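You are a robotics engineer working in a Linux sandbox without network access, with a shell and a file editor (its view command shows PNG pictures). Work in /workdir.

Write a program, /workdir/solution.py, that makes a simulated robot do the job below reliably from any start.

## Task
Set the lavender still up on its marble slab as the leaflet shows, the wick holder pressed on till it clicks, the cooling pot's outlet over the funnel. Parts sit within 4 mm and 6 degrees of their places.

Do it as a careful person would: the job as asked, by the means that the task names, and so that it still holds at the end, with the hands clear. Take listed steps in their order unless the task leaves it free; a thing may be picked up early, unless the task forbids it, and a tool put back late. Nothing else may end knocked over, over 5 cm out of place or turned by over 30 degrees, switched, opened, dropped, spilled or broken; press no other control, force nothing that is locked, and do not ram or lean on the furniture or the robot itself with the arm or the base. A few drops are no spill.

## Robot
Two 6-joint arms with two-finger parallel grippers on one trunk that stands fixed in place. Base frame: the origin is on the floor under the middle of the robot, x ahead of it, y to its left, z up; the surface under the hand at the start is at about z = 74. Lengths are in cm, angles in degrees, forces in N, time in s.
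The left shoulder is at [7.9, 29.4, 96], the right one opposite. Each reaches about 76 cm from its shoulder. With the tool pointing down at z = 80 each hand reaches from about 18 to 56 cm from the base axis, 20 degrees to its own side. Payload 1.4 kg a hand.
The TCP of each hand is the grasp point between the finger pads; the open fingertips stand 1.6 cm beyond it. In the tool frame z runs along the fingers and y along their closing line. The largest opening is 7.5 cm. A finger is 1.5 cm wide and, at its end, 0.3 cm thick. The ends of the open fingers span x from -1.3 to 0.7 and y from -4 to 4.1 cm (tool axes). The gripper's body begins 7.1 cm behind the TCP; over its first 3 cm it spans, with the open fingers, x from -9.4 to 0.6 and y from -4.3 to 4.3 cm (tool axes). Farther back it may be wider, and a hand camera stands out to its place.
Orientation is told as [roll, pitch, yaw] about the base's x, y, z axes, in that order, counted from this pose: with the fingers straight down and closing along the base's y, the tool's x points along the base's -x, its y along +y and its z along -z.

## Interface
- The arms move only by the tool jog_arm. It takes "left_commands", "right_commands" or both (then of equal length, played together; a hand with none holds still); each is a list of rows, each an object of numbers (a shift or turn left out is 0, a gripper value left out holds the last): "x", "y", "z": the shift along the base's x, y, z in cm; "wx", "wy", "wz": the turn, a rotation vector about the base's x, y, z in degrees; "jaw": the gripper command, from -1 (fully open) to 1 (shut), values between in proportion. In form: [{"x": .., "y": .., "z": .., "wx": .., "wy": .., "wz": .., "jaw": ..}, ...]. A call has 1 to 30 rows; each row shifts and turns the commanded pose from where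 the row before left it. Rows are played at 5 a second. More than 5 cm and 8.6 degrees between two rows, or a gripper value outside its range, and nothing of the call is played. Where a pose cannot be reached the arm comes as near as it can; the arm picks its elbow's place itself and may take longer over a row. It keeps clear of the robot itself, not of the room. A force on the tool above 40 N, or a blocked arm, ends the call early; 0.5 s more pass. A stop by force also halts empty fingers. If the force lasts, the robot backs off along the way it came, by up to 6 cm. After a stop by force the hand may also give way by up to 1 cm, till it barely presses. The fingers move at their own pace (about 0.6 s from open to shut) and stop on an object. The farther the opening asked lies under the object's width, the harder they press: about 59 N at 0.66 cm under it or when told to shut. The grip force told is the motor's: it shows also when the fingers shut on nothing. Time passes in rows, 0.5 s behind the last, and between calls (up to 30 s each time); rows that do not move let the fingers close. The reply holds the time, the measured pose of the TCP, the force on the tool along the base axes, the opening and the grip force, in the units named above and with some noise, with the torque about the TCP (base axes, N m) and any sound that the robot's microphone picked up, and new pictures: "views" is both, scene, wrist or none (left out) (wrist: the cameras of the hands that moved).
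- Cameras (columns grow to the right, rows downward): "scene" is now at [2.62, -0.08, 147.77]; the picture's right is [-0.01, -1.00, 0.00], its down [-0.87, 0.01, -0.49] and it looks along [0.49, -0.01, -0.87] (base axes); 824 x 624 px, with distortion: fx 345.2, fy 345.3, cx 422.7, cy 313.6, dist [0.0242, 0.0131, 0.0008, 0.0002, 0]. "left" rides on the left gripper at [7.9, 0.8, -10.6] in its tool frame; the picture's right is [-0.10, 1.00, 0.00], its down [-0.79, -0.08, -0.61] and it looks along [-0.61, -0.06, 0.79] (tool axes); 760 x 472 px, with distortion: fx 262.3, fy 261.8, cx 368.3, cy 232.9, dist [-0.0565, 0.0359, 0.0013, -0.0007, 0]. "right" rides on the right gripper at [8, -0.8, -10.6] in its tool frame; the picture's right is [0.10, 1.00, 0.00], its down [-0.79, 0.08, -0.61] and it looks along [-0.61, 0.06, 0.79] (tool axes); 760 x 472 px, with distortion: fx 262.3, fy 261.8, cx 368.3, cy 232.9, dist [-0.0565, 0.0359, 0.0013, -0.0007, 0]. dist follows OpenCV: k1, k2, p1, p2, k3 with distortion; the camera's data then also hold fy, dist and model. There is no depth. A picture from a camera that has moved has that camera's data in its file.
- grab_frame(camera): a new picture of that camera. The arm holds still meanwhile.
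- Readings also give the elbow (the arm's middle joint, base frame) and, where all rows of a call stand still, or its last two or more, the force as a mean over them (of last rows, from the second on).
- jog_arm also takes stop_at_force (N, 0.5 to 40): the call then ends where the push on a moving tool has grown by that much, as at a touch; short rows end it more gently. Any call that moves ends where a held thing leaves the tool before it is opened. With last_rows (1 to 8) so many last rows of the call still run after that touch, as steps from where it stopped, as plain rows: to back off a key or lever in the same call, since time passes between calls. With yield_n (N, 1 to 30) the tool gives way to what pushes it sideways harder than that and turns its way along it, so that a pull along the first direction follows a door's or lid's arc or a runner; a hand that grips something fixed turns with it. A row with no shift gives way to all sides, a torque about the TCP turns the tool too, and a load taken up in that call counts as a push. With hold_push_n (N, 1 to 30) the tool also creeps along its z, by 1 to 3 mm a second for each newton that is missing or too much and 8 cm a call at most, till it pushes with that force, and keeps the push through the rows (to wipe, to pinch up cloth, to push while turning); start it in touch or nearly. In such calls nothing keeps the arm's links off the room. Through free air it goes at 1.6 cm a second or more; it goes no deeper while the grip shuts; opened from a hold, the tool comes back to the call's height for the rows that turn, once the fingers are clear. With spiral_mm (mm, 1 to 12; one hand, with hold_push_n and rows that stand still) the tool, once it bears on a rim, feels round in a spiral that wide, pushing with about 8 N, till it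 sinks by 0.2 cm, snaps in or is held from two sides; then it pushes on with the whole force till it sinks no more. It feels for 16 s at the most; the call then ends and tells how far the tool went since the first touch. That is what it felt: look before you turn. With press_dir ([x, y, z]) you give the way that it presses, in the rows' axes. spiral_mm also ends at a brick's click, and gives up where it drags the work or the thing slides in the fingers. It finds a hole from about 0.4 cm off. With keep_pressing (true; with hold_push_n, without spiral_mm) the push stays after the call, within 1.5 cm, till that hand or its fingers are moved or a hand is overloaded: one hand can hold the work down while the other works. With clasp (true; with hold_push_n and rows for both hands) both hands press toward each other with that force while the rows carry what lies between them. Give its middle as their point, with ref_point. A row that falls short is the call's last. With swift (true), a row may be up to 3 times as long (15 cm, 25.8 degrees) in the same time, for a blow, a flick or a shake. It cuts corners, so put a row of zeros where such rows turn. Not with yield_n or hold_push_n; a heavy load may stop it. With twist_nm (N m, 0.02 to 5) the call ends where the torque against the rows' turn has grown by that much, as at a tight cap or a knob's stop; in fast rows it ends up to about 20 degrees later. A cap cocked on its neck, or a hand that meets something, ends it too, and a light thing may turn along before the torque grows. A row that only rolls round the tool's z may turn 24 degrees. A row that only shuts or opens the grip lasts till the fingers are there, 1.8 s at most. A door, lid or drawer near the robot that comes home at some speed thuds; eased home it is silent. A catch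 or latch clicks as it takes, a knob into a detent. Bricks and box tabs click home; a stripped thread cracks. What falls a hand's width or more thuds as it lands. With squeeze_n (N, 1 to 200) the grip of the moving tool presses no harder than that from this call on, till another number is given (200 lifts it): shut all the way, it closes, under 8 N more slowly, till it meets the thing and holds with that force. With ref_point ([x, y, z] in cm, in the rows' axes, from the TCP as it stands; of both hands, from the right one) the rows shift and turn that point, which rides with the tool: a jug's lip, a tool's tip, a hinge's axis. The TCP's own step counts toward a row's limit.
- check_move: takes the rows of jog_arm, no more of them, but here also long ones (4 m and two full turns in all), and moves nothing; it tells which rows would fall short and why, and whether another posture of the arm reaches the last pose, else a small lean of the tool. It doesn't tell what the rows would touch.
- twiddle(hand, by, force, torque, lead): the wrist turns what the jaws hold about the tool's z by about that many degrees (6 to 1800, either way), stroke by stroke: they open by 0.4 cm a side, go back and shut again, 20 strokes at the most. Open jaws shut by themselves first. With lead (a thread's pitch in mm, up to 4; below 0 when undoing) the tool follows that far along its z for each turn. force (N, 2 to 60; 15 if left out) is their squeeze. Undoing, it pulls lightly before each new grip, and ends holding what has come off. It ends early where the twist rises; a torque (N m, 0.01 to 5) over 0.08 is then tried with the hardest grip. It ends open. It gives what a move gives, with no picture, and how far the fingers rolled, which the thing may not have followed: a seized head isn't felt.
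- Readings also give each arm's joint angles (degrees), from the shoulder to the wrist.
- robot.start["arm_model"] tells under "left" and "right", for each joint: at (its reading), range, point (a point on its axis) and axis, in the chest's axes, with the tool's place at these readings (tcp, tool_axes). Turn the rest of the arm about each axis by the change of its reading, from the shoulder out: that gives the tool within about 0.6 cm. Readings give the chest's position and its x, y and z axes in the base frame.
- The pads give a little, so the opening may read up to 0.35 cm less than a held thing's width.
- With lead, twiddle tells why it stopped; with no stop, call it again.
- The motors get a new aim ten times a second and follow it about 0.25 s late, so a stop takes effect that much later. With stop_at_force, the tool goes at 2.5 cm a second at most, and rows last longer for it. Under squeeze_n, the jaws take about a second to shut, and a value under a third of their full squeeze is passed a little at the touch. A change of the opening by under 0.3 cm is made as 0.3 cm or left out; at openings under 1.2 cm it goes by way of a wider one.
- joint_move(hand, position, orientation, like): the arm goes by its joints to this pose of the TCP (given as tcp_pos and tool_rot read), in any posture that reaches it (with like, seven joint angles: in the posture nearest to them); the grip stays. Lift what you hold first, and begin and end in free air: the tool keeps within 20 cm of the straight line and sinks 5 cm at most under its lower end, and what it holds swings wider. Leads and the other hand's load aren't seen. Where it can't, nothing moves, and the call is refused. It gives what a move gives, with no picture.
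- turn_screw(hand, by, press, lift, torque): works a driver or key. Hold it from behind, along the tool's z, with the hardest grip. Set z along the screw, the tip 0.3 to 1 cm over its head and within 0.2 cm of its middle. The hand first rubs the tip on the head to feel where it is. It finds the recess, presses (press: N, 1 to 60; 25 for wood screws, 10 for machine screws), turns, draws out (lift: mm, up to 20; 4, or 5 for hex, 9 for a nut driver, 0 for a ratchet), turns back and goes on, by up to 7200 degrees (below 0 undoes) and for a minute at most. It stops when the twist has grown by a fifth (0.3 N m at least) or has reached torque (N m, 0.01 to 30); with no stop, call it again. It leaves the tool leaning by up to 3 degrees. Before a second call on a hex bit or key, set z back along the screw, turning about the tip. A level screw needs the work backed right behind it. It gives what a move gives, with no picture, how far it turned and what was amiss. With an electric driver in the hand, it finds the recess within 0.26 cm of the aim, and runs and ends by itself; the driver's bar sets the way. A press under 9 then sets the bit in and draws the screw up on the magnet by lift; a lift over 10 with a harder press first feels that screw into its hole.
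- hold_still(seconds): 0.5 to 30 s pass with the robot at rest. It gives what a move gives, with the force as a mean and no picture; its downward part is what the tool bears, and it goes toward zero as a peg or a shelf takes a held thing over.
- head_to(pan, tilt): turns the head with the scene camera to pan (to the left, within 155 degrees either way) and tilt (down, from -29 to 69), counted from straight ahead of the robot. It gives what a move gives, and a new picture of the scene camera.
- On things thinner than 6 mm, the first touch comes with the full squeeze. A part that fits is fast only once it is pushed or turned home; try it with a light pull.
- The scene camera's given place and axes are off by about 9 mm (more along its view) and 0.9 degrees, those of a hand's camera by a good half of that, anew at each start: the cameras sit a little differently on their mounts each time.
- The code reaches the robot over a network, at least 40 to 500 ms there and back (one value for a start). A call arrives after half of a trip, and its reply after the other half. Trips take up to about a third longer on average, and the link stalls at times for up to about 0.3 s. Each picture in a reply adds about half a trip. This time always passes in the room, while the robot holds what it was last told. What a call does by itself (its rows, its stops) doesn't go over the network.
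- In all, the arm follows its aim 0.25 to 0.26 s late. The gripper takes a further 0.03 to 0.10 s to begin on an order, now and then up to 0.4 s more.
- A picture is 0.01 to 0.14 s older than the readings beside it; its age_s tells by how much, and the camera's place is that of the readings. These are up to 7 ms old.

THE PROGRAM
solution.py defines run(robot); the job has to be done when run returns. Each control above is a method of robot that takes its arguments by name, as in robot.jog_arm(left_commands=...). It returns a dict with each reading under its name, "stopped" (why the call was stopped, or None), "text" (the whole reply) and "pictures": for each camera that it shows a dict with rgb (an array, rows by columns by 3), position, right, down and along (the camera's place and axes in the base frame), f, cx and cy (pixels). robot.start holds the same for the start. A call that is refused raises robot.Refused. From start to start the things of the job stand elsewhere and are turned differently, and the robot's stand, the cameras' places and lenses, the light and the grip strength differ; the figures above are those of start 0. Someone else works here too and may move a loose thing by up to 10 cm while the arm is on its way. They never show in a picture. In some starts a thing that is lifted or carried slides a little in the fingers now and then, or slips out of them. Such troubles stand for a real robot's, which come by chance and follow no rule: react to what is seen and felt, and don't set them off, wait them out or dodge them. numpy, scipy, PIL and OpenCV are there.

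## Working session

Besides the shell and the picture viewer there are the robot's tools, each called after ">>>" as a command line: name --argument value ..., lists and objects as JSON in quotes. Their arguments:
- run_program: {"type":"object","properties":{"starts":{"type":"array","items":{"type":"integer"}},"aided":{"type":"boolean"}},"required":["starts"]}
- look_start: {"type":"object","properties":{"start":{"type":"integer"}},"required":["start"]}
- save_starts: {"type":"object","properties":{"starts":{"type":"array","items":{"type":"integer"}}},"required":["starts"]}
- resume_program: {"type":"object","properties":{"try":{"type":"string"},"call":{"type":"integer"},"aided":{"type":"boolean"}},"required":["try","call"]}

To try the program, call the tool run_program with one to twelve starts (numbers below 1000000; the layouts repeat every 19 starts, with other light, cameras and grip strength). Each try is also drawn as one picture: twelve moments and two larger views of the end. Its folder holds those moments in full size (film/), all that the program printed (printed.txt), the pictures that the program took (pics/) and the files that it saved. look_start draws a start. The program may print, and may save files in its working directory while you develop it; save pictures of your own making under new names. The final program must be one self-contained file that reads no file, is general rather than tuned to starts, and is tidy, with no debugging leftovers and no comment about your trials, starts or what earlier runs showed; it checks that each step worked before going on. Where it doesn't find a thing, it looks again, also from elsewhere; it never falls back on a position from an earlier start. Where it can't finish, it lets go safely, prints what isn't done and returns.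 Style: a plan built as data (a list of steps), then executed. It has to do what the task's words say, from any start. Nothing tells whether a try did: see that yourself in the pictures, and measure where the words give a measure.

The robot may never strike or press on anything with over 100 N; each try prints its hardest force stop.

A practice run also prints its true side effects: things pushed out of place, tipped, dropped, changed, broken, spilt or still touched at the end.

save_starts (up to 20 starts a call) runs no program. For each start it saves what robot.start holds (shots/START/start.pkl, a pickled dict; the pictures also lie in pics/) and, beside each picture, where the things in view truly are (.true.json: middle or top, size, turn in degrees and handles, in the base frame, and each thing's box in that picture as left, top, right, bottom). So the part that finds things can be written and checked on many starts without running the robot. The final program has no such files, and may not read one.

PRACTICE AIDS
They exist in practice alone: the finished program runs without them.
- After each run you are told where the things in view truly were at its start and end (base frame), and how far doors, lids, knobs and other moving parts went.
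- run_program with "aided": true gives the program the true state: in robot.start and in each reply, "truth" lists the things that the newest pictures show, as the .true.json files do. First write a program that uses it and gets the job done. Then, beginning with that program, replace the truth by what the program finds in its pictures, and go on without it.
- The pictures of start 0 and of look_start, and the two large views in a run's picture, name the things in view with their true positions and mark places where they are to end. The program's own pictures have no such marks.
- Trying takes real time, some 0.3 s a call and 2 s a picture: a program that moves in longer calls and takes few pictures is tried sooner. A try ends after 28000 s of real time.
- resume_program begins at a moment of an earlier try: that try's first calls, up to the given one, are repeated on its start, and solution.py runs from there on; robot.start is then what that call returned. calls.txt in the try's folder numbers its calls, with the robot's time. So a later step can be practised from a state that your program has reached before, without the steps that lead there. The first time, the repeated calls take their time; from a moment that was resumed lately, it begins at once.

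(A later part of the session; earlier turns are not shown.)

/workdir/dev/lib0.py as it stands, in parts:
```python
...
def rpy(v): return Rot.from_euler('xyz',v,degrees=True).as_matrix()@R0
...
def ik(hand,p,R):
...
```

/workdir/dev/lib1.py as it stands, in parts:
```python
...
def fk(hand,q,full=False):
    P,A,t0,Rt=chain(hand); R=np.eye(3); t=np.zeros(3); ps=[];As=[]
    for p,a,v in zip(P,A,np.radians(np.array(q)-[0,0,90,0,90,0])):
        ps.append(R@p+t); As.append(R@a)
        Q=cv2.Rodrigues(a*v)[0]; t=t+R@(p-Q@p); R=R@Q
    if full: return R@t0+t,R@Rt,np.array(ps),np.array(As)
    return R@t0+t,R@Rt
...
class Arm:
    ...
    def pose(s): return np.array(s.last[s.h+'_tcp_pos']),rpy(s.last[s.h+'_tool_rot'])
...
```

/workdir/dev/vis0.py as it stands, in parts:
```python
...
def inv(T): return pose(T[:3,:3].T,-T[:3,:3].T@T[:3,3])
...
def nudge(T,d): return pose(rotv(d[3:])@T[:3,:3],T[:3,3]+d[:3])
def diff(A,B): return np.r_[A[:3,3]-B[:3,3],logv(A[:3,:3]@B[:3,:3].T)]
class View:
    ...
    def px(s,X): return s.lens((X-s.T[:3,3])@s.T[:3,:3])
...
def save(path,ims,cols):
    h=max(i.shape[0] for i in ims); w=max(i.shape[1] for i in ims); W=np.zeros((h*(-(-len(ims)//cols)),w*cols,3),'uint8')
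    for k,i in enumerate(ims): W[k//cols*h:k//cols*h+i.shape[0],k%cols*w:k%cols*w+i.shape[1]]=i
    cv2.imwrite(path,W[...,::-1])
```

>>> run_program --starts '[19,20,21,22,23,24,25,26,27,28]' --aided true

```text
start 19: the program ran to its end; ended at 23 s after 9 calls; force stops 0; side effects: none; picture: runs/008_start19/film.png
truly, at the start (base frame, cm): marble slab middle [42.3, -1.5, 75.0], turned -89.0 degrees; spirit burner middle [42.2, 45.5, 75.6], turned 84.0 degrees; iron trivet middle [46.1, 26.9, 76.9], turned 87.0 degrees; copper boiler middle [30.5, 38.3, 77.7], turned 32.0 degrees; copper column middle [34.1, 22.7, 76.8], turned 107.0 degrees; lavender sieve middle [56.4, 23.6, 77.0], turned 87.0 degrees; onion dome middle [57.9, 7.6, 77.3], turned 147.0 degrees; scent flask middle [33.2, -25.2, 76.5], turned -1.0 degrees; little funnel middle [30.2, -19.0, 75.4], turned 141.0 degrees; walnut pedestal middle [53.9, -3.6, 77.5], turned 4.0 degrees; cooling pot middle [44.4, -38.0, 77.7], turned 66.0 degrees; cooling coil middle [33.5, -42.2, 79.2], turned -99.0 degrees; swan neck pipe middle [58.8, -37.1, 79.4], turned -89.0 degrees; still thermometer middle [60.8, -22.9, 75.1], turned 95.0 degrees; wick holder middle [32.1, 12.2, 74.9], turned -21.0 degrees; pipe holder middle [56.3, -37.2, 77.2], turned -89.0 degrees
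truly, at the end (base frame, cm): marble slab middle [42.3, -1.5, 75.0], turned -89.0 degrees; spirit burner middle [42.2, 45.5, 75.6], turned 84.0 degrees; iron trivet middle [46.1, 26.9, 76.9], turned 87.0 degrees; copper boiler middle [30.5, 38.3, 77.7], turned 32.0 degrees; copper column middle [34.1, 22.7, 76.8], turned 107.0 degrees; lavender sieve middle [56.4, 23.6, 77.0], turned 87.0 degrees; onion dome middle [57.9, 7.6, 77.3], turned 147.0 degrees; scent flask middle [33.2, -25.2, 76.5], turned -1.0 degrees; little funnel middle [30.2, -19.0, 75.4], turned 141.0 degrees; walnut pedestal middle [53.9, -3.6, 77.5], turned 4.0 degrees; cooling pot middle [44.4, -38.0, 77.7], turned 66.0 degrees; cooling coil middle [33.5, -42.2, 79.2], turned -99.0 degrees; swan neck pipe middle [58.8, -37.1, 79.4], turned -89.0 degrees; still thermometer middle [60.8, -22.9, 75.1], turned 95.0 degrees; wick holder middle [32.1, 12.2, 74.9], turned -21.0 degrees; leaflet middle [76.7, -3.2, 87.3], turned -87.0 degrees

start 20: the program ran to its end; ended at 6 s after 3 calls; force stops 0; side effects: none; picture: runs/008_start20/film.png
truly, at the start (base frame, cm): marble slab middle [43.8, -0.4, 75.0], turned -162.0 degrees; spirit burner middle [53.5, 33.5, 75.6], turned 15.0 degrees; iron trivet middle [33.1, 21.4, 76.9], turned 118.0 degrees; copper boiler middle [47.2, 22.1, 77.7], turned -84.0 degrees; copper column middle [45.0, 47.6, 76.8], turned 82.0 degrees; lavender sieve middle [44.0, 37.1, 77.0], turned -63.0 degrees; onion dome middle [66.6, 27.6, 77.3], turned 28.0 degrees; scent flask middle [44.5, -19.9, 76.5], turned -41.0 degrees; little funnel middle [55.4, -15.8, 75.4], turned -117.0 degrees; walnut pedestal middle [44.9, -35.1, 77.5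], turned 31.0 degrees; cooling pot middle [32.3, -41.9, 77.7], turned 27.0 degrees; cooling coil middle [33.3, -20.9, 79.2], turned -58.0 degrees; swan neck pipe middle [60.8, -40.4, 79.4], turned -103.0 degrees; still thermometer middle [58.6, -22.8, 75.1], turned -125.0 degrees; wick holder middle [27.7, 39.4, 74.9], turned 93.0 degrees; pipe holder middle [58.3, -39.8, 77.2], turned -103.0 degrees
truly, at the end (base frame, cm): marble slab middle [43.8, -0.4, 75.0], turned -162.0 degrees; spirit burner middle [53.5, 33.5, 75.6], turned 15.0 degrees; iron trivet middle [33.1, 21.4, 76.9], turned 118.0 degrees; copper boiler middle [47.2, 22.1, 77.7], turned -84.0 degrees; copper column middle [45.0, 47.6, 76.8], turned 82.0 degrees; lavender sieve middle [44.0, 37.1, 77.0], turned -63.0 degrees; onion dome middle [66.6, 27.6, 77.3], turned 28.0 degrees; scent flask middle [44.5, -19.9, 76.5], turned -41.0 degrees; little funnel middle [55.4, -15.8, 75.4], turned -117.0 degrees; walnut pedestal middle [44.9, -35.1, 77.5], turned 31.0 degrees; cooling pot middle [32.3, -41.9, 77.7], turned 27.0 degrees; cooling coil middle [33.3, -20.9, 79.2], turned -58.0 degrees; swan neck pipe middle [60.8, -40.4, 79.4], turned -103.0 degrees; still thermometer middle [58.6, -22.8, 75.1], turned -125.0 degrees; wick holder middle [27.7, 39.4, 74.9], turned 93.0 degrees; pipe holder middle [58.3, -39.8, 77.2], turned -103.0 degrees

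start 21: the program ran to its end; ended at 6 s after 3 calls; force stops 0; side effects: none; picture: runs/008_start21/film.png
truly, at the start (base frame, cm): marble slab middle [47.8, 9.4, 75.0], turned -90.0 degrees; spirit burner middle [61.4, 30.6, 75.6], turned -160.0 degrees; iron trivet middle [33.6, 18.0, 76.9], turned -35.0 degrees; copper boiler middle [49.5, 38.5, 77.7], turned -85.0 degrees; copper column middle [36.3, 32.3, 76.8], turned -143.0 degrees; lavender sieve middle [46.3, 59.2, 77.0], turned -136.0 degrees; onion dome middle [60.9, 53.7, 77.3], turned -89.0 degrees; scent flask middle [50.0, -12.5, 76.5], turned 1.0 degrees; little funnel middle [73.3, -14.8, 75.4], turned -150.0 degrees; walnut pedestal middle [44.2, -43.0, 77.5], turned -159.0 degrees; cooling pot middle [42.6, -24.2, 77.7], turned 37.0 degrees; cooling coil middle [55.5, -38.8, 79.2], turned -177.0 degrees; swan neck pipe middle [63.2, -20.1, 79.4], turned -93.0 degrees; still thermometer middle [40.9, -12.0, 75.1], turned 159.0 degrees; wick holder middle [34.0, 48.7, 74.9], turned 105.0 degrees
truly, at the end (base frame, cm): marble slab middle [47.8, 9.4, 75.0], turned -90.0 degrees; spirit burner middle [61.4, 30.6, 75.6], turned -160.0 degrees; iron trivet middle [33.6, 18.0, 76.9], turned -35.0 degrees; copper boiler middle [49.5, 38.5, 77.7], turned -85.0 degrees; copper column middle [36.3, 32.3, 76.8], turned -143.0 degrees; lavender sieve middle [46.3, 59.2, 77.0], turned -136.0 degrees; onion dome middle [60.9, 53.7, 77.3], turned -89.0 degrees; scent flask middle [50.0, -12.5, 76.5], turned 1.0 degrees; little funnel middle [73.3, -14.8, 75.4], turned -150.0 degrees; walnut pedestal middle [44.2, -43.0, 77.5], turned -159.0 degrees; cooling pot middle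 [42.6, -24.2, 77.7], turned 37.0 degrees; cooling coil middle [55.5, -38.8, 79.2], turned -177.0 degrees; swan neck pipe middle [63.2, -20.1, 79.4], turned -93.0 degrees; still thermometer middle [40.9, -12.0, 75.1], turned 159.0 degrees; wick holder middle [34.0, 48.7, 74.9], turned 105.0 degrees

start 22: the program ran to its end; ended at 32 s after 20 calls; force stops 0; side effects: none; picture: runs/008_start22/film.png
truly, at the start (base frame, cm): marble slab middle [47.2, 3.2, 75.0], turned 5.0 degrees; spirit burner middle [62.1, 17.9, 75.6], turned 169.0 degrees; iron trivet middle [37.4, 17.8, 76.9], turned 90.0 degrees; copper boiler middle [51.7, 19.3, 77.7], turned -109.0 degrees; copper column middle [35.8, 30.6, 76.8], turned 55.0 degrees; lavender sieve middle [46.2, 47.9, 77.0], turned -63.0 degrees; onion dome middle [63.0, 31.7, 77.3], turned -84.0 degrees; scent flask middle [54.6, -17.0, 76.5], turned -62.0 degrees; little funnel middle [48.7, -52.3, 75.4], turned -66.0 degrees; walnut pedestal middle [37.8, -25.3, 77.5], turned -84.0 degrees; cooling pot middle [49.2, -32.7, 77.7], turned -94.0 degrees; cooling coil middle [38.7, -40.5, 79.2], turned -3.0 degrees; swan neck pipe middle [66.7, -40.7, 79.4], turned -104.0 degrees; still thermometer middle [60.4, -24.2, 75.1], turned -75.0 degrees; wick holder middle [47.7, 33.7, 74.9], turned -63.0 degrees; pipe holder middle [64.2, -40.1, 77.2], turned -104.0 degrees
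truly, at the end (base frame, cm): marble slab middle [47.2, 3.2, 75.0], turned 5.0 degrees; spirit burner middle [62.1, 17.9, 75.6], turned 169.0 degrees; iron trivet middle [37.4, 17.8, 76.9], turned 90.0 degrees; copper boiler middle [51.7, 19.3, 77.7], turned -109.0 degrees; copper column middle [35.8, 30.6, 76.8], turned 55.0 degrees; lavender sieve middle [46.2, 47.9, 77.0], turned -63.0 degrees; onion dome middle [63.0, 31.7, 77.3], turned -84.0 degrees; scent flask middle [54.6, -17.0, 76.5], turned -62.0 degrees; little funnel middle [48.7, -52.3, 75.4], turned -66.0 degrees; walnut pedestal middle [37.8, -25.3, 77.5], turned -84.0 degrees; cooling pot middle [49.2, -32.7, 77.7], turned -94.0 degrees; cooling coil middle [38.7, -40.5, 79.2], turned -3.0 degrees; swan neck pipe middle [66.7, -40.7, 79.4], turned -104.0 degrees; still thermometer middle [60.4, -24.2, 75.1], turned -75.0 degrees; wick holder middle [47.7, 33.7, 74.9], turned -63.0 degrees; leaflet middle [81.5, 1.5, 87.3], turned -87.0 degrees

start 23: the program ran to its end; ended at 7 s after 3 calls; force stops 0; side effects: none; picture: runs/008_start23/film.png
truly, at the start (base frame, cm): marble slab middle [38.6, 0.4, 75.0], turned -90.0 degrees; spirit burner middle [24.4, 23.2, 75.6], turned -155.0 degrees; iron trivet middle [38.3, 23.2, 76.9], turned 164.0 degrees; copper boiler middle [54.4, 30.8, 77.7], turned -4.0 degrees; copper column middle [62.7, 42.3, 76.8], turned -54.0 degrees; lavender sieve middle [40.1, 34.9, 77.0], turned 68.0 degrees; onion dome middle [52.4, 15.4, 77.3], turned -91.0 degrees; scent flask middle [37.3, -22.7, 76.5], turned 113.0 degrees; little funnel middle [47.7, -19.9, 75.4], turned -76.0 degrees; walnut pedestal middle [51.6, -4.6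, 77.5], turned 81.0 degrees; cooling pot middle [24.3, -22.9, 77.7], turned 65.0 degrees; cooling coil middle [38.0, -36.9, 79.2], turned 173.0 degrees; swan neck pipe middle [51.5, -34.5, 79.4], turned -92.0 degrees; still thermometer middle [67.5, -34.3, 75.1], turned -65.0 degrees; wick holder middle [24.3, 44.4, 74.9], turned 44.0 degrees; pipe holder middle [49.0, -34.4, 77.2], turned -92.0 degrees
truly, at the end (base frame, cm): marble slab middle [38.6, 0.4, 75.0], turned -90.0 degrees; spirit burner middle [24.4, 23.2, 75.6], turned -155.0 degrees; iron trivet middle [38.3, 23.2, 76.9], turned 164.0 degrees; copper boiler middle [54.4, 30.8, 77.7], turned -4.0 degrees; copper column middle [62.7, 42.3, 76.8], turned -54.0 degrees; lavender sieve middle [40.1, 34.9, 77.0], turned 68.0 degrees; onion dome middle [52.4, 15.4, 77.3], turned -91.0 degrees; scent flask middle [37.3, -22.7, 76.5], turned 113.0 degrees; little funnel middle [47.7, -19.9, 75.4], turned -76.0 degrees; walnut pedestal middle [51.6, -4.6, 77.5], turned 81.0 degrees; cooling pot middle [24.3, -22.9, 77.7], turned 65.0 degrees; cooling coil middle [38.0, -36.9, 79.2], turned 173.0 degrees; swan neck pipe middle [51.5, -34.5, 79.4], turned -92.0 degrees; still thermometer middle [67.5, -34.3, 75.1], turned -65.0 degrees; wick holder middle [24.3, 44.4, 74.9], turned 44.0 degrees; pipe holder middle [49.0, -34.4, 77.2], turned -92.0 degrees

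start 24: the program ran to its end; ended at 8 s after 3 calls; force stops 0; side effects: none; picture: runs/008_start24/film.png
truly, at the start (base frame, cm): marble slab middle [48.9, -14.4, 75.0], turned 69.0 degrees; spirit burner middle [27.2, 2.1, 75.6], turned -141.0 degrees; iron trivet middle [29.6, -22.3, 76.9], turned -100.0 degrees; copper boiler middle [50.6, 10.0, 77.7], turned -168.0 degrees; copper column middle [35.0, 34.0, 76.8], turned -120.0 degrees; lavender sieve middle [29.6, 12.7, 77.0], turned -4.0 degrees; onion dome middle [67.3, 25.5, 77.3], turned -70.0 degrees; scent flask middle [56.8, -64.6, 76.5], turned 40.0 degrees; little funnel middle [33.0, -31.5, 75.4], turned -66.0 degrees; walnut pedestal middle [31.1, -46.8, 77.5], turned -163.0 degrees; cooling pot middle [41.7, -48.5, 77.7], turned -99.0 degrees; cooling coil middle [76.6, -46.0, 79.2], turned 150.0 degrees; swan neck pipe middle [58.5, -48.0, 79.4], turned -90.0 degrees; still thermometer middle [32.9, -58.5, 75.1], turned 150.0 degrees; wick holder middle [30.1, 21.5, 74.9], turned -138.0 degrees; pipe holder middle [56.0, -48.0, 77.2], turned -90.0 degrees
truly, at the end (base frame, cm): marble slab middle [48.9, -14.4, 75.0], turned 69.0 degrees; spirit burner middle [27.2, 2.1, 75.6], turned -141.0 degrees; iron trivet middle [29.6, -22.3, 76.9], turned -100.0 degrees; copper boiler middle [50.6, 10.0, 77.7], turned -168.0 degrees; copper column middle [35.0, 34.0, 76.8], turned -120.0 degrees; lavender sieve middle [29.6, 12.7, 77.0], turned -4.0 degrees; onion dome middle [67.3, 25.5, 77.3], turned -70.0 degrees; scent flask middle [56.8, -64.6, 76.5], turned 40.0 degrees; little funnel middle [33.0, -31.5, 75.4], turned -66.0 degrees; walnut pedestal middle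 [31.1, -46.8, 77.5], turned -163.0 degrees; cooling pot middle [41.7, -48.5, 77.7], turned -99.0 degrees; cooling coil middle [76.6, -46.0, 79.2], turned 150.0 degrees; swan neck pipe middle [58.5, -48.0, 79.4], turned -90.0 degrees; still thermometer middle [32.9, -58.5, 75.1], turned 150.0 degrees; wick holder middle [30.1, 21.5, 74.9], turned -138.0 degrees; pipe holder middle [56.0, -48.0, 77.2], turned -90.0 degrees

start 25: the program ran to its end; ended at 5 s after 3 calls; force stops 0; side effects: none; picture: runs/008_start25/film.png
truly, at the start (base frame, cm): marble slab middle [46.1, -2.7, 75.0], turned 155.0 degrees; spirit burner middle [35.9, 47.7, 75.6], turned 55.0 degrees; iron trivet middle [30.7, 27.8, 76.9], turned 118.0 degrees; copper boiler middle [56.5, 20.7, 77.7], turned 83.0 degrees; copper column middle [70.8, 42.5, 76.8], turned 116.0 degrees; lavender sieve middle [43.2, 33.9, 77.0], turned -170.0 degrees; onion dome middle [53.4, 37.7, 77.3], turned -129.0 degrees; scent flask middle [35.8, -35.9, 76.5], turned 84.0 degrees; little funnel middle [72.3, -39.3, 75.4], turned -49.0 degrees; walnut pedestal middle [50.5, -49.0, 77.5], turned -71.0 degrees; cooling pot middle [37.4, -23.0, 77.7], turned 176.0 degrees; cooling coil middle [44.7, -35.7, 79.2], turned 121.0 degrees; swan neck pipe middle [63.5, -33.0, 79.4], turned -90.0 degrees; still thermometer middle [54.9, -19.2, 75.1], turned -51.0 degrees; wick holder middle [40.2, 24.3, 74.9], turned 144.0 degrees; pipe holder middle [61.0, -33.0, 77.2], turned -90.0 degrees
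truly, at the end (base frame, cm): marble slab middle [46.1, -2.7, 75.0], turned 155.0 degrees; spirit burner middle [35.9, 47.7, 75.6], turned 55.0 degrees; iron trivet middle [30.7, 27.8, 76.9], turned 118.0 degrees; copper boiler middle [56.5, 20.7, 77.7], turned 83.0 degrees; copper column middle [70.8, 42.5, 76.8], turned 116.0 degrees; lavender sieve middle [43.2, 33.9, 77.0], turned -170.0 degrees; onion dome middle [53.4, 37.7, 77.3], turned -129.0 degrees; scent flask middle [35.8, -35.9, 76.5], turned 84.0 degrees; little funnel middle [72.3, -39.3, 75.4], turned -49.0 degrees; walnut pedestal middle [50.5, -49.0, 77.5], turned -71.0 degrees; cooling pot middle [37.4, -23.0, 77.7], turned 176.0 degrees; cooling coil middle [44.7, -35.7, 79.2], turned 121.0 degrees; swan neck pipe middle [63.5, -33.0, 79.4], turned -90.0 degrees; still thermometer middle [54.9, -19.2, 75.1], turned -51.0 degrees; wick holder middle [40.2, 24.3, 74.9], turned 144.0 degrees

start 26: the program ran to its end; ended at 9 s after 3 calls; force stops 0; side effects: none; picture: runs/008_start26/film.png
truly, at the start (base frame, cm): marble slab middle [39.2, -1.9, 75.0], turned -67.0 degrees; spirit burner middle [37.9, 40.7, 75.6], turned 140.0 degrees; iron trivet middle [35.1, 24.2, 76.9], turned 89.0 degrees; copper boiler middle [50.2, 30.0, 77.7], turned 162.0 degrees; copper column middle [57.3, 14.3, 76.8], turned 52.0 degrees; onion dome middle [28.9, 42.4, 77.3], turned -80.0 degrees; scent flask middle [28.1, -38.5, 76.5], turned -15.0 degrees; little funnel middle [54.9, -18.2, 75.4], turned 91.0 degrees; walnut pedestal middle [28.4, -24.6, 77.5], turned 7.0 degrees; cooling pot middle [42.2, -30.6, 77.7], turned 48.0 degrees; cooling coil middle [41.7,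 -49.4, 79.2], turned 103.0 degrees; swan neck pipe middle [57.5, -42.9, 79.4], turned -91.0 degrees; still thermometer middle [59.3, -5.4, 75.1], turned 76.0 degrees; wick holder middle [31.1, 34.1, 74.9], turned 93.0 degrees
truly, at the end (base frame, cm): marble slab middle [39.2, -1.9, 75.0], turned -67.0 degrees; spirit burner middle [37.9, 40.7, 75.6], turned 140.0 degrees; iron trivet middle [35.1, 24.2, 76.9], turned 89.0 degrees; copper boiler middle [50.2, 30.0, 77.7], turned 162.0 degrees; copper column middle [57.3, 14.3, 76.8], turned 52.0 degrees; lavender sieve middle [63.2, 30.3, 77.0], turned 32.0 degrees; onion dome middle [28.9, 42.4, 77.3], turned -80.0 degrees; scent flask middle [28.1, -38.5, 76.5], turned -15.0 degrees; little funnel middle [54.9, -18.2, 75.4], turned 91.0 degrees; walnut pedestal middle [28.4, -24.6, 77.5], turned 7.0 degrees; cooling pot middle [42.2, -30.6, 77.7], turned 48.0 degrees; cooling coil middle [41.7, -49.4, 79.2], turned 103.0 degrees; swan neck pipe middle [57.5, -42.9, 79.4], turned -91.0 degrees; still thermometer middle [59.3, -5.4, 75.1], turned 76.0 degrees; wick holder middle [31.1, 34.1, 74.9], turned 93.0 degrees; pipe holder middle [55.0, -42.8, 77.2], turned -91.0 degrees

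start 27: the program ran to its end; ended at 5 s after 3 calls; force stops 0; side effects: none; picture: runs/008_start27/film.png
truly, at the start (base frame, cm): marble slab middle [38.6, 2.6, 75.0], turned -96.0 degrees; spirit burner middle [63.0, 45.4, 75.6], turned -82.0 degrees; iron trivet middle [29.7, 28.6, 76.9], turned 19.0 degrees; copper boiler middle [44.5, 25.6, 77.7], turned -3.0 degrees; copper column middle [61.1, 36.9, 76.8], turned 89.0 degrees; lavender sieve middle [49.6, 49.4, 77.0], turned -43.0 degrees; onion dome middle [50.1, 37.0, 77.3], turned -95.0 degrees; scent flask middle [39.5, -19.3, 76.5], turned -71.0 degrees; little funnel middle [61.3, -37.8, 75.4], turned 107.0 degrees; walnut pedestal middle [53.7, 2.7, 77.5], turned -169.0 degrees; cooling pot middle [44.4, -30.1, 77.7], turned 90.0 degrees; cooling coil middle [30.5, -33.5, 79.2], turned -96.0 degrees; swan neck pipe middle [57.0, -19.3, 79.4], turned -86.0 degrees; still thermometer middle [71.9, -20.1, 75.1], turned -58.0 degrees; wick holder middle [57.0, 23.9, 74.9], turned -21.0 degrees; pipe holder middle [54.5, -19.4, 77.2], turned -86.0 degrees
truly, at the end (base frame, cm): marble slab middle [38.6, 2.6, 75.0], turned -96.0 degrees; spirit burner middle [63.0, 45.4, 75.6], turned -82.0 degrees; iron trivet middle [29.7, 28.6, 76.9], turned 19.0 degrees; copper boiler middle [44.5, 25.6, 77.7], turned -3.0 degrees; copper column middle [61.1, 36.9, 76.8], turned 89.0 degrees; lavender sieve middle [49.6, 49.4, 77.0], turned -43.0 degrees; onion dome middle [50.1, 37.0, 77.3], turned -95.0 degrees; scent flask middle [39.5, -19.3, 76.5], turned -71.0 degrees; little funnel middle [61.3, -37.8, 75.4], turned 107.0 degrees; walnut pedestal middle [53.7, 2.7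, 77.5], turned -169.0 degrees; cooling pot middle [44.4, -30.1, 77.7], turned 90.0 degrees; cooling coil middle [30.5, -33.5, 79.2], turned -96.0 degrees; swan neck pipe middle [57.0, -19.3, 79.4], turned -86.0 degrees; still thermometer middle [71.9, -20.1, 75.1], turned -58.0 degrees; wick holder middle [57.0, 23.9, 74.9], turned -21.0 degrees

start 28: the program ran to its end; ended at 5 s after 3 calls; force stops 0; side effects: none; picture: runs/008_start28/film.png
truly, at the start (base frame, cm): marble slab middle [46.0, -7.9, 75.0], turned -162.0 degrees; spirit burner middle [27.5, 14.7, 75.6], turned -65.0 degrees; iron trivet middle [42.1, 40.2, 76.9], turned 176.0 degrees; copper boiler middle [56.1, 16.8, 77.7], turned -1.0 degrees; copper column middle [35.0, 28.8, 76.8], turned -4.0 degrees; lavender sieve middle [44.9, 16.4, 77.0], turned 95.0 degrees; onion dome middle [65.9, 32.5, 77.3], turned -171.0 degrees; scent flask middle [41.4, -32.6, 76.5], turned 14.0 degrees; little funnel middle [31.8, -33.4, 75.4], turned -158.0 degrees; walnut pedestal middle [31.2, -24.8, 77.5], turned -4.0 degrees; cooling pot middle [38.0, -46.0, 77.7], turned -7.0 degrees; cooling coil middle [66.0, -34.4, 79.2], turned -52.0 degrees; swan neck pipe middle [55.4, -36.1, 79.4], turned -90.0 degrees; still thermometer middle [51.6, -54.2, 75.1], turned -154.0 degrees; wick holder middle [34.9, 10.4, 74.9], turned -30.0 degrees; pipe holder middle [52.9, -36.1, 77.2], turned -90.0 degrees
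truly, at the end (base frame, cm): marble slab middle [46.0, -7.9, 75.0], turned -162.0 degrees; spirit burner middle [27.5, 14.7, 75.6], turned -65.0 degrees; iron trivet middle [42.1, 40.2, 76.9], turned 176.0 degrees; copper boiler middle [56.1, 16.8, 77.7], turned -1.0 degrees; copper column middle [35.0, 28.8, 76.8], turned -4.0 degrees; lavender sieve middle [44.9, 16.4, 77.0], turned 95.0 degrees; onion dome middle [65.9, 32.5, 77.3], turned -171.0 degrees; scent flask middle [41.4, -32.6, 76.5], turned 14.0 degrees; little funnel middle [31.8, -33.4, 75.4], turned -158.0 degrees; walnut pedestal middle [31.2, -24.8, 77.5], turned -4.0 degrees; cooling pot middle [38.0, -46.0, 77.7], turned -7.0 degrees; cooling coil middle [66.0, -34.4, 79.2], turned -52.0 degrees; swan neck pipe middle [55.4, -36.1, 79.4], turned -90.0 degrees; still thermometer middle [51.6, -54.2, 75.1], turned -154.0 degrees; wick holder middle [34.9, 10.4, 74.9], turned -30.0 degrees; pipe holder middle [52.9, -36.1, 77.2], turned -90.0 degrees
```

```bash
cd /workdir/dev; export OMP_NUM_THREADS=1 OPENBLAS_NUM_THREADS=1; cat > t.py <<'E'
from vis0 import *
from lib1 import *
T,out=pickle.load(open('../runs/008_start19/log.pkl','rb'))
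for e in out['cam']:
    qc,last=e[:2]; R=rpy(last['left_tool_rot']); print(fk('left',qc)[0],last['left_tcp_pos'],last['left_tool_rot'],last['left_ft_force'],last['left_wrist_torque'],last['stopped'],'cam',last['left_tcp_pos']+R@[8,.8,-10.6],last['time'],e[2])
    if len(e)>3: sc=e[3]['scene']; print(last['text'])
T,out=pickle.load(open('../runs/008_start22/log.pkl','rb'))
ims=[]
for qc,last,t,pic in out['out']:
    v=View(pic); q=ik('left',last['left_tcp_pos'],rpy(last['left_tool_rot'])); p,R,ps,As=fk('left',q,True)
    im=(255*np.clip(v.rgb/np.percentile(v.rgb,90),0,1)**.55).astype('uint8').copy()
    for a in v.px(np.vstack([ps,p,p+R@[7.9,.8,-10.6]])): cv2.circle(im,(int(a[0]),int(a[1])),2,(255,0,0),-1)
    ims.append(im[::-1,::-1])
ims.append(sc['rgb'][80:552,30:790])
save('../pics/a.png',ims,2)
E
python t.py
```

```text
[ 46.   8. 100.] [46.07, 7.57, 98.73] [3.7, -77.2, -25.6] [4.3, -2.4, -1.5] [0.12, 0.03, -0.08] None cam [35.17 12.92 93.28] 12.1 36.9228789806366
[50.  2. 91.] [50.02, 1.89, 91.66] [2.7, -79.4, -23.3] [-0.6, -0.1, 2.1] [0.06, 0.08, -0.02] None cam [39.19  6.88 85.75] 15.3 46.97977089881897
[50.  2. 91.] [50.07, 1.87, 83.74] [1.8, -80.3, -22.4] [-3.7, 0.9, 6.4] [0.58, 1.56, 0.08] stopped in row 19 (left hand): the force on the tool changed by as much as was asked; the commanded pose now lies on the row's line, as far along as the tool got cam [39.32  6.8  77.64] 19.8 61.62472152709961
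time: 19.8
left_tcp_pos: [50.07, 1.87, 83.74]
left_tool_rot: [1.8, -80.3, -22.4]
left_ft_force: [-3.7, 0.9, 6.4]
left_wrist_torque: [0.58, 1.56, 0.08]
left_gripper_width: 7.5
left_grasp_force: 0.0
left_joint angles: [37.6, 42.8, 0.0, 127.9, -70.5, 106.8, 2.7]
left_elbow: [21.81, 17.8, 115.39]
right_tcp_pos: [25.11, -47.93, 100.0]
right_tool_rot: [-0.2, -1.1, -39.1]
right_ft_force: [0.8, 0.1, -0.4]
right_wrist_torque: [0.01, 0.02, 0.02]
right_gripper_width: 7.5
right_grasp_force: 0.0
right_joint angles: [-42.5, 6.5, 0.0, 93.0, 79.4, 90.1, -3.5]
right_elbow: [9.69, -33.4, 122.21]
left joints allow a turn about the tool's z of: [120.0, -110.0]
chest position: [-0.02, 0.02, 95.99]
chest axes: [[1.0, 0.0, 0.0002], [0.0, 1.0, 0.0], [-0.0002, 0.0, 1.0]]
head pan, tilt: [0.0, 57.0]
stopped in row 19 (left hand): the force on the tool changed by as much as was asked; the commanded pose now lies on the row's line, as far along as the tool got
[50.  2. 91.] [49.88, 2.03, 92.24] [2.7, -79.4, -23.3] [0.5, 0.1, -3.4] [0.02, -0.09, -0.03] None cam [39.05  7.02 86.33] 22.5 68.73009085655212
```

View /workdir/pics/a.png

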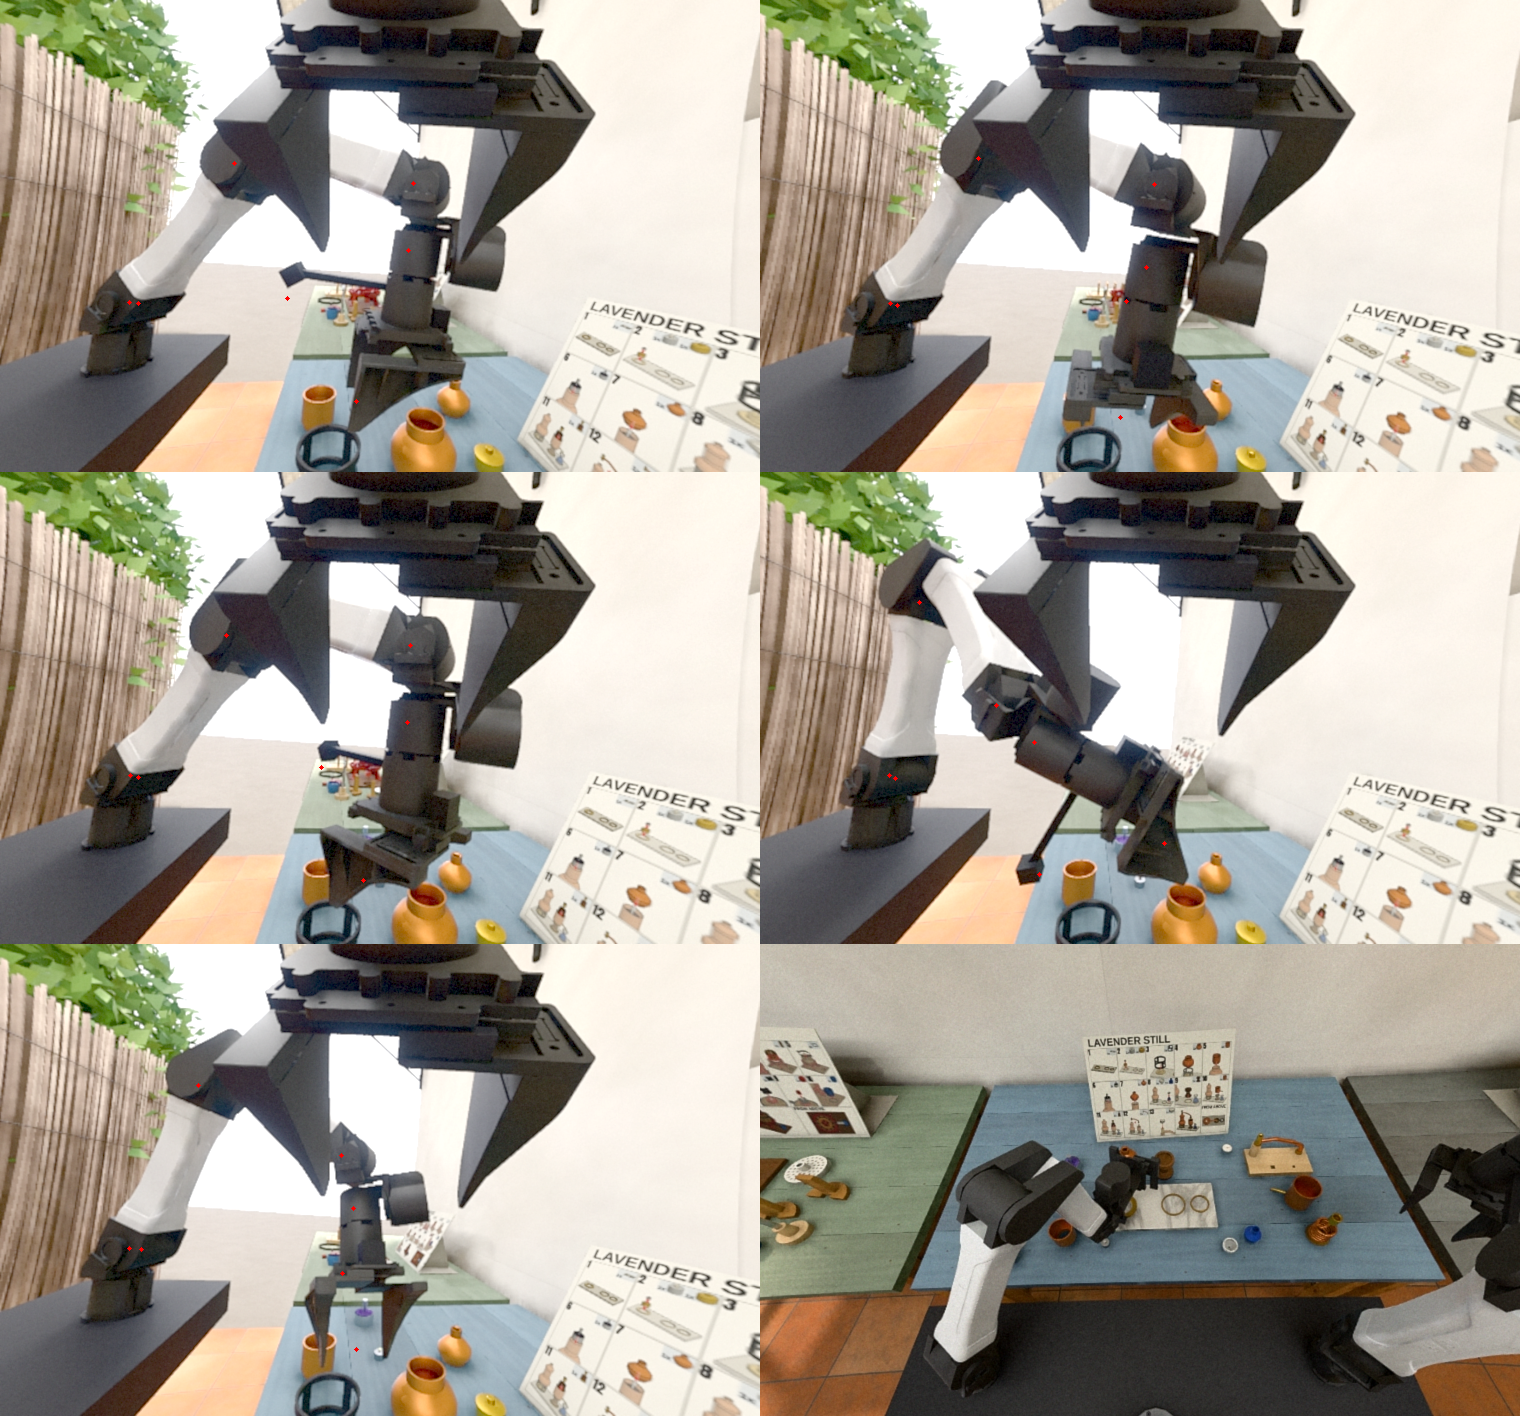

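```bash
cd /workdir/dev; export OMP_NUM_THREADS=1 OPENBLAS_NUM_THREADS=1; cat > t.py <<'E'
from vis0 import *
from lib1 import *
T,out=pickle.load(open('../runs/007_start3/log.pkl','rb'))
q0=out['steps'][0][0]
for qc,last in out['steps'][::1]:
    q=ik('left',last['left_tcp_pos'],rpy(last['left_tool_rot'])); print((qc-q0)[0].round(2),q-q0,last['time'])
print([ (k,type(v)) for k,v in last.items()][:6], last['left_tcp_pos'],last['left_tool_rot'])
E
python t.py
```

```text
0.0 [-0.27 -1.31  0.43  0.72  0.21 -1.04] 4.2
0.15 [-0.23 -1.25  0.49  0.61  0.23 -0.61] 5.3
0.3 [-0.2  -0.99  0.4   0.74  0.26 -0.49] 6.4
0.45 [ 0.09 -1.    0.48  0.67  0.33 -0.2 ] 7.5
0.6 [ 0.12 -0.82  0.51  0.67  0.34 -0.18] 8.6
0.75 [ 0.16 -0.83  0.54  0.64  0.34 -0.14] 9.7
0.9 [ 0.38 -0.57  0.61  0.61  0.37 -0.02] 10.8
1.05 [ 0.36 -0.49  0.54  0.7   0.26 -0.04] 12.0
1.2 [ 0.66 -0.27  0.68  0.76  0.41  0.15] 13.1
1.35 [ 0.72 -0.25  0.98  0.63  0.32  0.22] 14.2
1.5 [ 0.85 -0.04  0.92  0.68  0.41  0.63] 15.5
1.65 [1.08 0.15 1.15 0.76 0.61 0.67] 16.6
1.8 [1.3  0.18 1.32 0.77 0.73 0.78] 17.8
1.95 [1.35 0.45 1.35 0.97 0.73 0.84] 18.9
2.1 [1.41 0.66 1.45 1.17 0.8  1.29] 20.0
2.25 [1.67 0.61 1.82 1.16 1.   1.35] 21.3
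2.4 [1.69 0.95 1.78 1.37 1.09 1.37] 22.6
2.55 [1.77 1.3  1.84 1.56 1.16 1.35] 23.7
2.7 [1.82 1.33 2.08 1.49 1.27 1.41] 24.9
2.85 [2.36 1.34 2.19 1.6  1.83 1.85] 26.1
3.0 [2.47 1.61 2.33 1.9  1.93 2.06] 27.3
3.15 [2.45 1.99 2.37 2.09 1.9  2.04] 28.5
3.3 [2.93 2.03 2.66 2.18 2.32 2.32] 29.6
3.45 [2.94 2.06 2.93 2.39 2.39 2.34] 30.8
3.6 [2.96 2.2  2.96 2.52 2.38 2.36] 31.9
3.75 [3.19 2.28 2.99 2.55 2.8  2.59] 33.0
3.9 [3.29 2.39 3.29 2.54 2.79 2.69] 34.2
4.05 [3.68 2.63 3.33 2.89 2.99 3.09] 35.4
4.2 [3.86 2.89 3.45 3.13 3.17 3.27] 36.5
4.35 [3.95 2.88 3.77 3.24 3.25 3.36] 37.7
4.2 [3.96 3.09 3.71 3.5  3.32 3.37] 38.8
4.05 [3.95 3.04 3.77 3.38 3.33 3.37] 40.0
3.9 [3.89 2.96 3.84 3.29 3.34 3.4 ] 41.1
3.75 [3.88 3.01 3.81 3.38 3.33 3.4 ] 42.3
3.6 [3.74 3.06 3.66 3.37 3.33 3.35] 43.4
3.45 [3.67 3.09 3.59 3.41 3.34 3.38] 44.6
3.3 [3.57 3.06 3.63 3.39 3.23 3.28] 45.7
3.15 [3.54 2.99 3.69 3.29 3.23 3.26] 46.8
3.0 [3.51 3.03 3.59 3.36 3.24 3.32] 48.0
2.85 [3.52 2.96 3.72 3.2  3.25 3.33] 49.1
2.7 [3.4  2.99 3.62 3.27 3.14 3.21] 50.2
2.55 [3.16 2.96 3.57 3.24 3.24 3.17] 51.3
2.4 [2.89 2.96 3.5  3.31 3.14 3.2 ] 52.5
2.25 [2.87 2.89 3.52 3.26 3.15 3.18] 53.6
2.1 [2.65 2.88 3.23 3.06 3.17 3.06] 54.7
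1.95 [2.57 2.98 2.68 2.99 3.1  2.97] 55.8
1.8 [2.36 2.82 2.81 2.92 3.   2.96] 57.0
1.65 [2.22 2.85 2.73 2.76 3.   2.82] 58.2
1.5 [1.99 2.84 2.51 2.86 2.59 2.7 ] 59.6
1.35 [1.98 2.74 2.58 2.57 2.57 2.38] 60.7
1.2 [1.77 2.79 2.22 2.55 2.26 2.17] 62.1
1.05 [1.71 2.77 2.12 2.28 2.27 2.11] 63.3
0.9 [1.39 2.74 1.95 2.35 1.96 1.99] 64.4
0.75 [1.34 2.7  1.84 2.09 1.88 1.93] 65.5
0.6 [1.2  2.59 1.65 1.78 1.74 1.5 ] 66.7
0.45 [0.89 2.33 1.62 1.56 1.64 1.38] 67.8
0.3 [0.73 1.96 1.65 1.29 1.35 1.32] 68.9
0.15 [0.75 1.98 1.51 1.11 1.33 1.14] 70.0
0.0 [0.55 1.94 1.19 1.06 1.11 0.94] 71.1
-0.15 [0.42 1.69 1.15 0.93 0.99 0.81] 72.4
[('stopped', <class 'NoneType'>), ('text', <class 'str'>), ('time', <class 'float'>), ('left_tcp_pos', <class 'list'>), ('left_tool_rot', <class 'list'>), ('left_ft_force', <class 'list'>)] [40.73, 20.25, 90.28] [1.0, -10.8, -14.6]
```

```bash
cd /workdir/runs; for d in 008_*; do echo $d $(stat -c '%w' $d | cut -c12-19) $(stat -c '%y' $d/log.pkl | cut -c12-19) $(stat -c '%y' $d/film.png | cut -c12-19); done; cat 008_start19/calls.txt | cut -c1-150; ls 008_start19 008_start19/film; nproc; uptime
```

```text
008_start19 10:23:29 10:24:39 00:00:00
008_start20 10:22:25 10:22:45 00:00:00
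008_start21 10:23:28 10:23:46 00:00:00
008_start22 10:22:17 10:24:10 00:00:00
008_start23 10:23:28 10:23:52 00:00:00
008_start24 10:24:19 10:24:43 00:00:00
008_start25 10:22:26 10:22:44 00:00:00
008_start26 10:22:26 10:22:55 00:00:00
008_start27 10:24:26 10:24:43 00:00:00
008_start28 10:23:21 10:23:37 00:00:00
1 3.3 s jog_arm
2 5.2 s jog_arm
3 6.5 s head_to
4 10.1 s jog_arm
5 12.1 s jog_arm
6 13.6 s jog_arm
7 15.3 s jog_arm
8 19.8 s jog_arm
9 22.5 s jog_arm
008_start19:
calls.txt
film
film.png
log.pkl
pics
printed.txt
solution.py

008_start19/film:
00_0s.png
01_0s.png
02_5s.png
03_5s.png
04_6s.png
05_6s.png
06_12s.png
07_12s.png
08_20s.png
09_20s.png
10_23s.png
11_23s.png
2
 10:26:23 up  1:19,  0 users,  load average: 0.10, 0.04, 0.01
```

```bash
cd /workdir/dev; export OMP_NUM_THREADS=1 OPENBLAS_NUM_THREADS=1; cat > mk5.py <<'E'
from lib1 import *
from bund import *
from scipy.optimize import least_squares
D=pickle.load(open('cal1.pkl','rb'))
def tools(h,q):
    p,R=fk(h,q); return pose(R,p)
cal={}
for r in (0,3,10):
  for h in ('left','right'):
    E=[d for d in D if d[0][:2]==(r,h)]
    Q=np.array([d[0][3] for d in E]); M=[inv(tools(h,q))@d[2] for q,d in zip(Q,E)]
    f=lambda x:np.array([diff(d[1],tools(h,q+x[:6])@nudge(m,x[6:12])) for d,q,m in zip(E,Q,M)])
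    sig=np.r_[[3]*6,[.3]*3,[.008]*3]
    x=least_squares(lambda x:np.r_[(f(x)/[.1,.1,.1,.004,.004,.004]).ravel(),x/sig],np.zeros(12),loss='soft_l1').x
    cal[r,h]=(x,M[0]); print(r,h,x*np.r_[[1]*9,57,57,57])
out=[]
def add(r,h,pic,T,tag):
    v=View(pic); x,m=cal[r,h]; Tt=v.T@inv(m); q=ik(h,Tt[:3,3],Tt[:3,:3]); out.append((r,h,pic,tools(h,q+x[:6])@nudge(m,x[6:12]),T,tag))
T,log=pickle.load(open('../runs/005_start0/log.pkl','rb'))
for name,h,pic,last in log: add(0,h,pic,T,name)
for r in (0,3,10):
    L=pickle.load(open(f'../runs/006_start{r}/log.pkl','rb'))
    for e in L[1]: add(r,e[0],e[1],L[0],'slab')
pickle.dump(out,open('v5.pkl','wb')); print(len(out))
E
python mk5.py
```

```text
0 left [-0.41 -0.21  0.53  0.92  0.74  2.02 -0.05  0.26  0.21 -0.1  -0.22 -0.15]
0 right [-1.09  1.17 -1.01  1.98  0.07  0.15 -0.55 -0.11  0.5  -0.42  0.3   0.05]
3 left [-1.26  1.9  -2.89  4.4  -0.98 -3.49  0.34  0.94 -0.35  0.11 -0.08 -0.07]
3 right [ 0.38 -1.7   2.18 -1.71  0.46  0.81  0.87 -0.31  0.16  0.05 -0.31  0.14]
10 left [-0.77  0.84 -0.35  2.16  0.7   1.04  0.06 -0.    0.04  0.28  0.31 -0.02]
10 right [ 0.33 -2.27  3.25 -3.75 -0.89  0.63 -0.32  0.83  0.22  0.18 -0.37 -0.15]
190
```

```bash
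cd /workdir/dev; export OMP_NUM_THREADS=1 OPENBLAS_NUM_THREADS=1; cat > t.py <<'E'
from bund import *
import sys
V=pickle.load(open('v5.pkl','rb'))
# side-plane unwarp of the lowest views of each part, with a cm grid
names=['spirit burner','wick holder','iron trivet','copper boiler','copper column','lavender sieve','onion dome','scent flask','little funnel','walnut pedestal','cooling pot','cooling coil','still thermometer','swan neck pipe']
ims=[]
for n in names:
    c=[]
    for r,h,pic,Tc,T,tag in V:
        if n not in T or (tag=='wick holder' and n=='copper column'): continue
        p=np.array(T[n]['centre']); d=p-Tc[:3,3]; L=np.linalg.norm(d); v=d@Tc[:3,:3]
        if v[2]<3: continue
        u=v[:2]/v[2]*262+[368,233]; s=max(T[n]['size'])*.55/L*262
        if u[0]-s<0 or u[0]+s>760 or u[1]-s<0 or u[1]+s>472 or (u[1]+s>200 and 130<u[0]+s and u[0]-s<600 and not (330<u[0]<430 and u[1]+s<300)): continue
        c.append((L*(0.3+-d[2]/L),r,round(L),round(np.degrees(np.arcsin(-d[2]/L))),tag))
    print(n,[x[1:] for x in sorted(c)[:5]])
E
python t.py
```

```text
spirit burner [(0, 19, 40, 'spirit burner'), (0, 18, 60, 'spirit burner'), (0, 20, 51, 'spirit burner'), (0, 19, 59, 'spirit burner'), (0, 25, 37, 'iron trivet')]
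wick holder [(0, 19, 41, 'wick holder'), (0, 17, 56, 'wick holder'), (0, 26, 26, 'marble slab'), (0, 19, 53, 'wick holder'), (10, 28, 29, 'slab')]
iron trivet [(0, 20, 44, 'iron trivet'), (0, 26, 34, 'spirit burner'), (0, 19, 61, 'iron trivet'), (0, 21, 54, 'iron trivet'), (10, 32, 26, 'slab')]
copper boiler [(0, 21, 46, 'copper boiler'), (0, 22, 45, 'copper column'), (0, 50, 10, 'marble slab'), (0, 24, 42, 'copper column'), (0, 20, 63, 'copper boiler')]
copper column [(0, 35, 15, 'marble slab'), (0, 18, 56, 'copper column'), (0, 19, 59, 'copper column'), (0, 19, 59, 'copper column'), (0, 20, 53, 'copper column')]
lavender sieve [(0, 20, 43, 'lavender sieve'), (0, 34, 18, 'wick holder'), (0, 34, 18, 'spirit burner'), (0, 29, 29, 'iron trivet'), (0, 30, 28, 'wick holder')]
onion dome [(0, 24, 28, 'marble slab'), (0, 21, 48, 'onion dome'), (0, 24, 40, 'slab'), (0, 37, 20, 'wick holder'), (0, 26, 40, 'slab')]
scent flask [(0, 15, 77, 'little funnel'), (0, 19, 45, 'scent flask'), (0, 18, 63, 'scent flask'), (0, 19, 61, 'scent flask'), (0, 20, 56, 'scent flask')]
little funnel [(0, 18, 44, 'little funnel'), (0, 17, 62, 'little funnel'), (0, 18, 59, 'little funnel'), (0, 20, 47, 'scent flask'), (0, 19, 55, 'little funnel')]
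walnut pedestal [(0, 19, 44, 'walnut pedestal'), (10, 23, 35, 'slab'), (10, 26, 30, 'slab'), (10, 27, 31, 'slab'), (0, 25, 37, 'slab')]
cooling pot [(0, 30, 20, 'little funnel'), (0, 20, 47, 'cooling pot'), (0, 19, 61, 'cooling pot'), (0, 19, 66, 'cooling pot'), (10, 25, 45, 'slab')]
cooling coil [(0, 21, 51, 'cooling coil'), (0, 21, 67, 'cooling coil'), (0, 21, 65, 'cooling coil'), (0, 22, 60, 'cooling coil'), (0, 21, 70, 'cooling coil')]
still thermometer [(0, 18, 40, 'still thermometer'), (0, 27, 36, 'walnut pedestal'), (0, 28, 42, 'swan neck pipe'), (0, 37, 27, 'slab'), (0, 35, 30, 'scent flask')]
swan neck pipe [(0, 42, 16, 'little funnel'), (0, 45, 19, 'slab'), (0, 63, 9, 'slab'), (0, 56, 14, 'slab'), (0, 50, 18, 'slab')]
```

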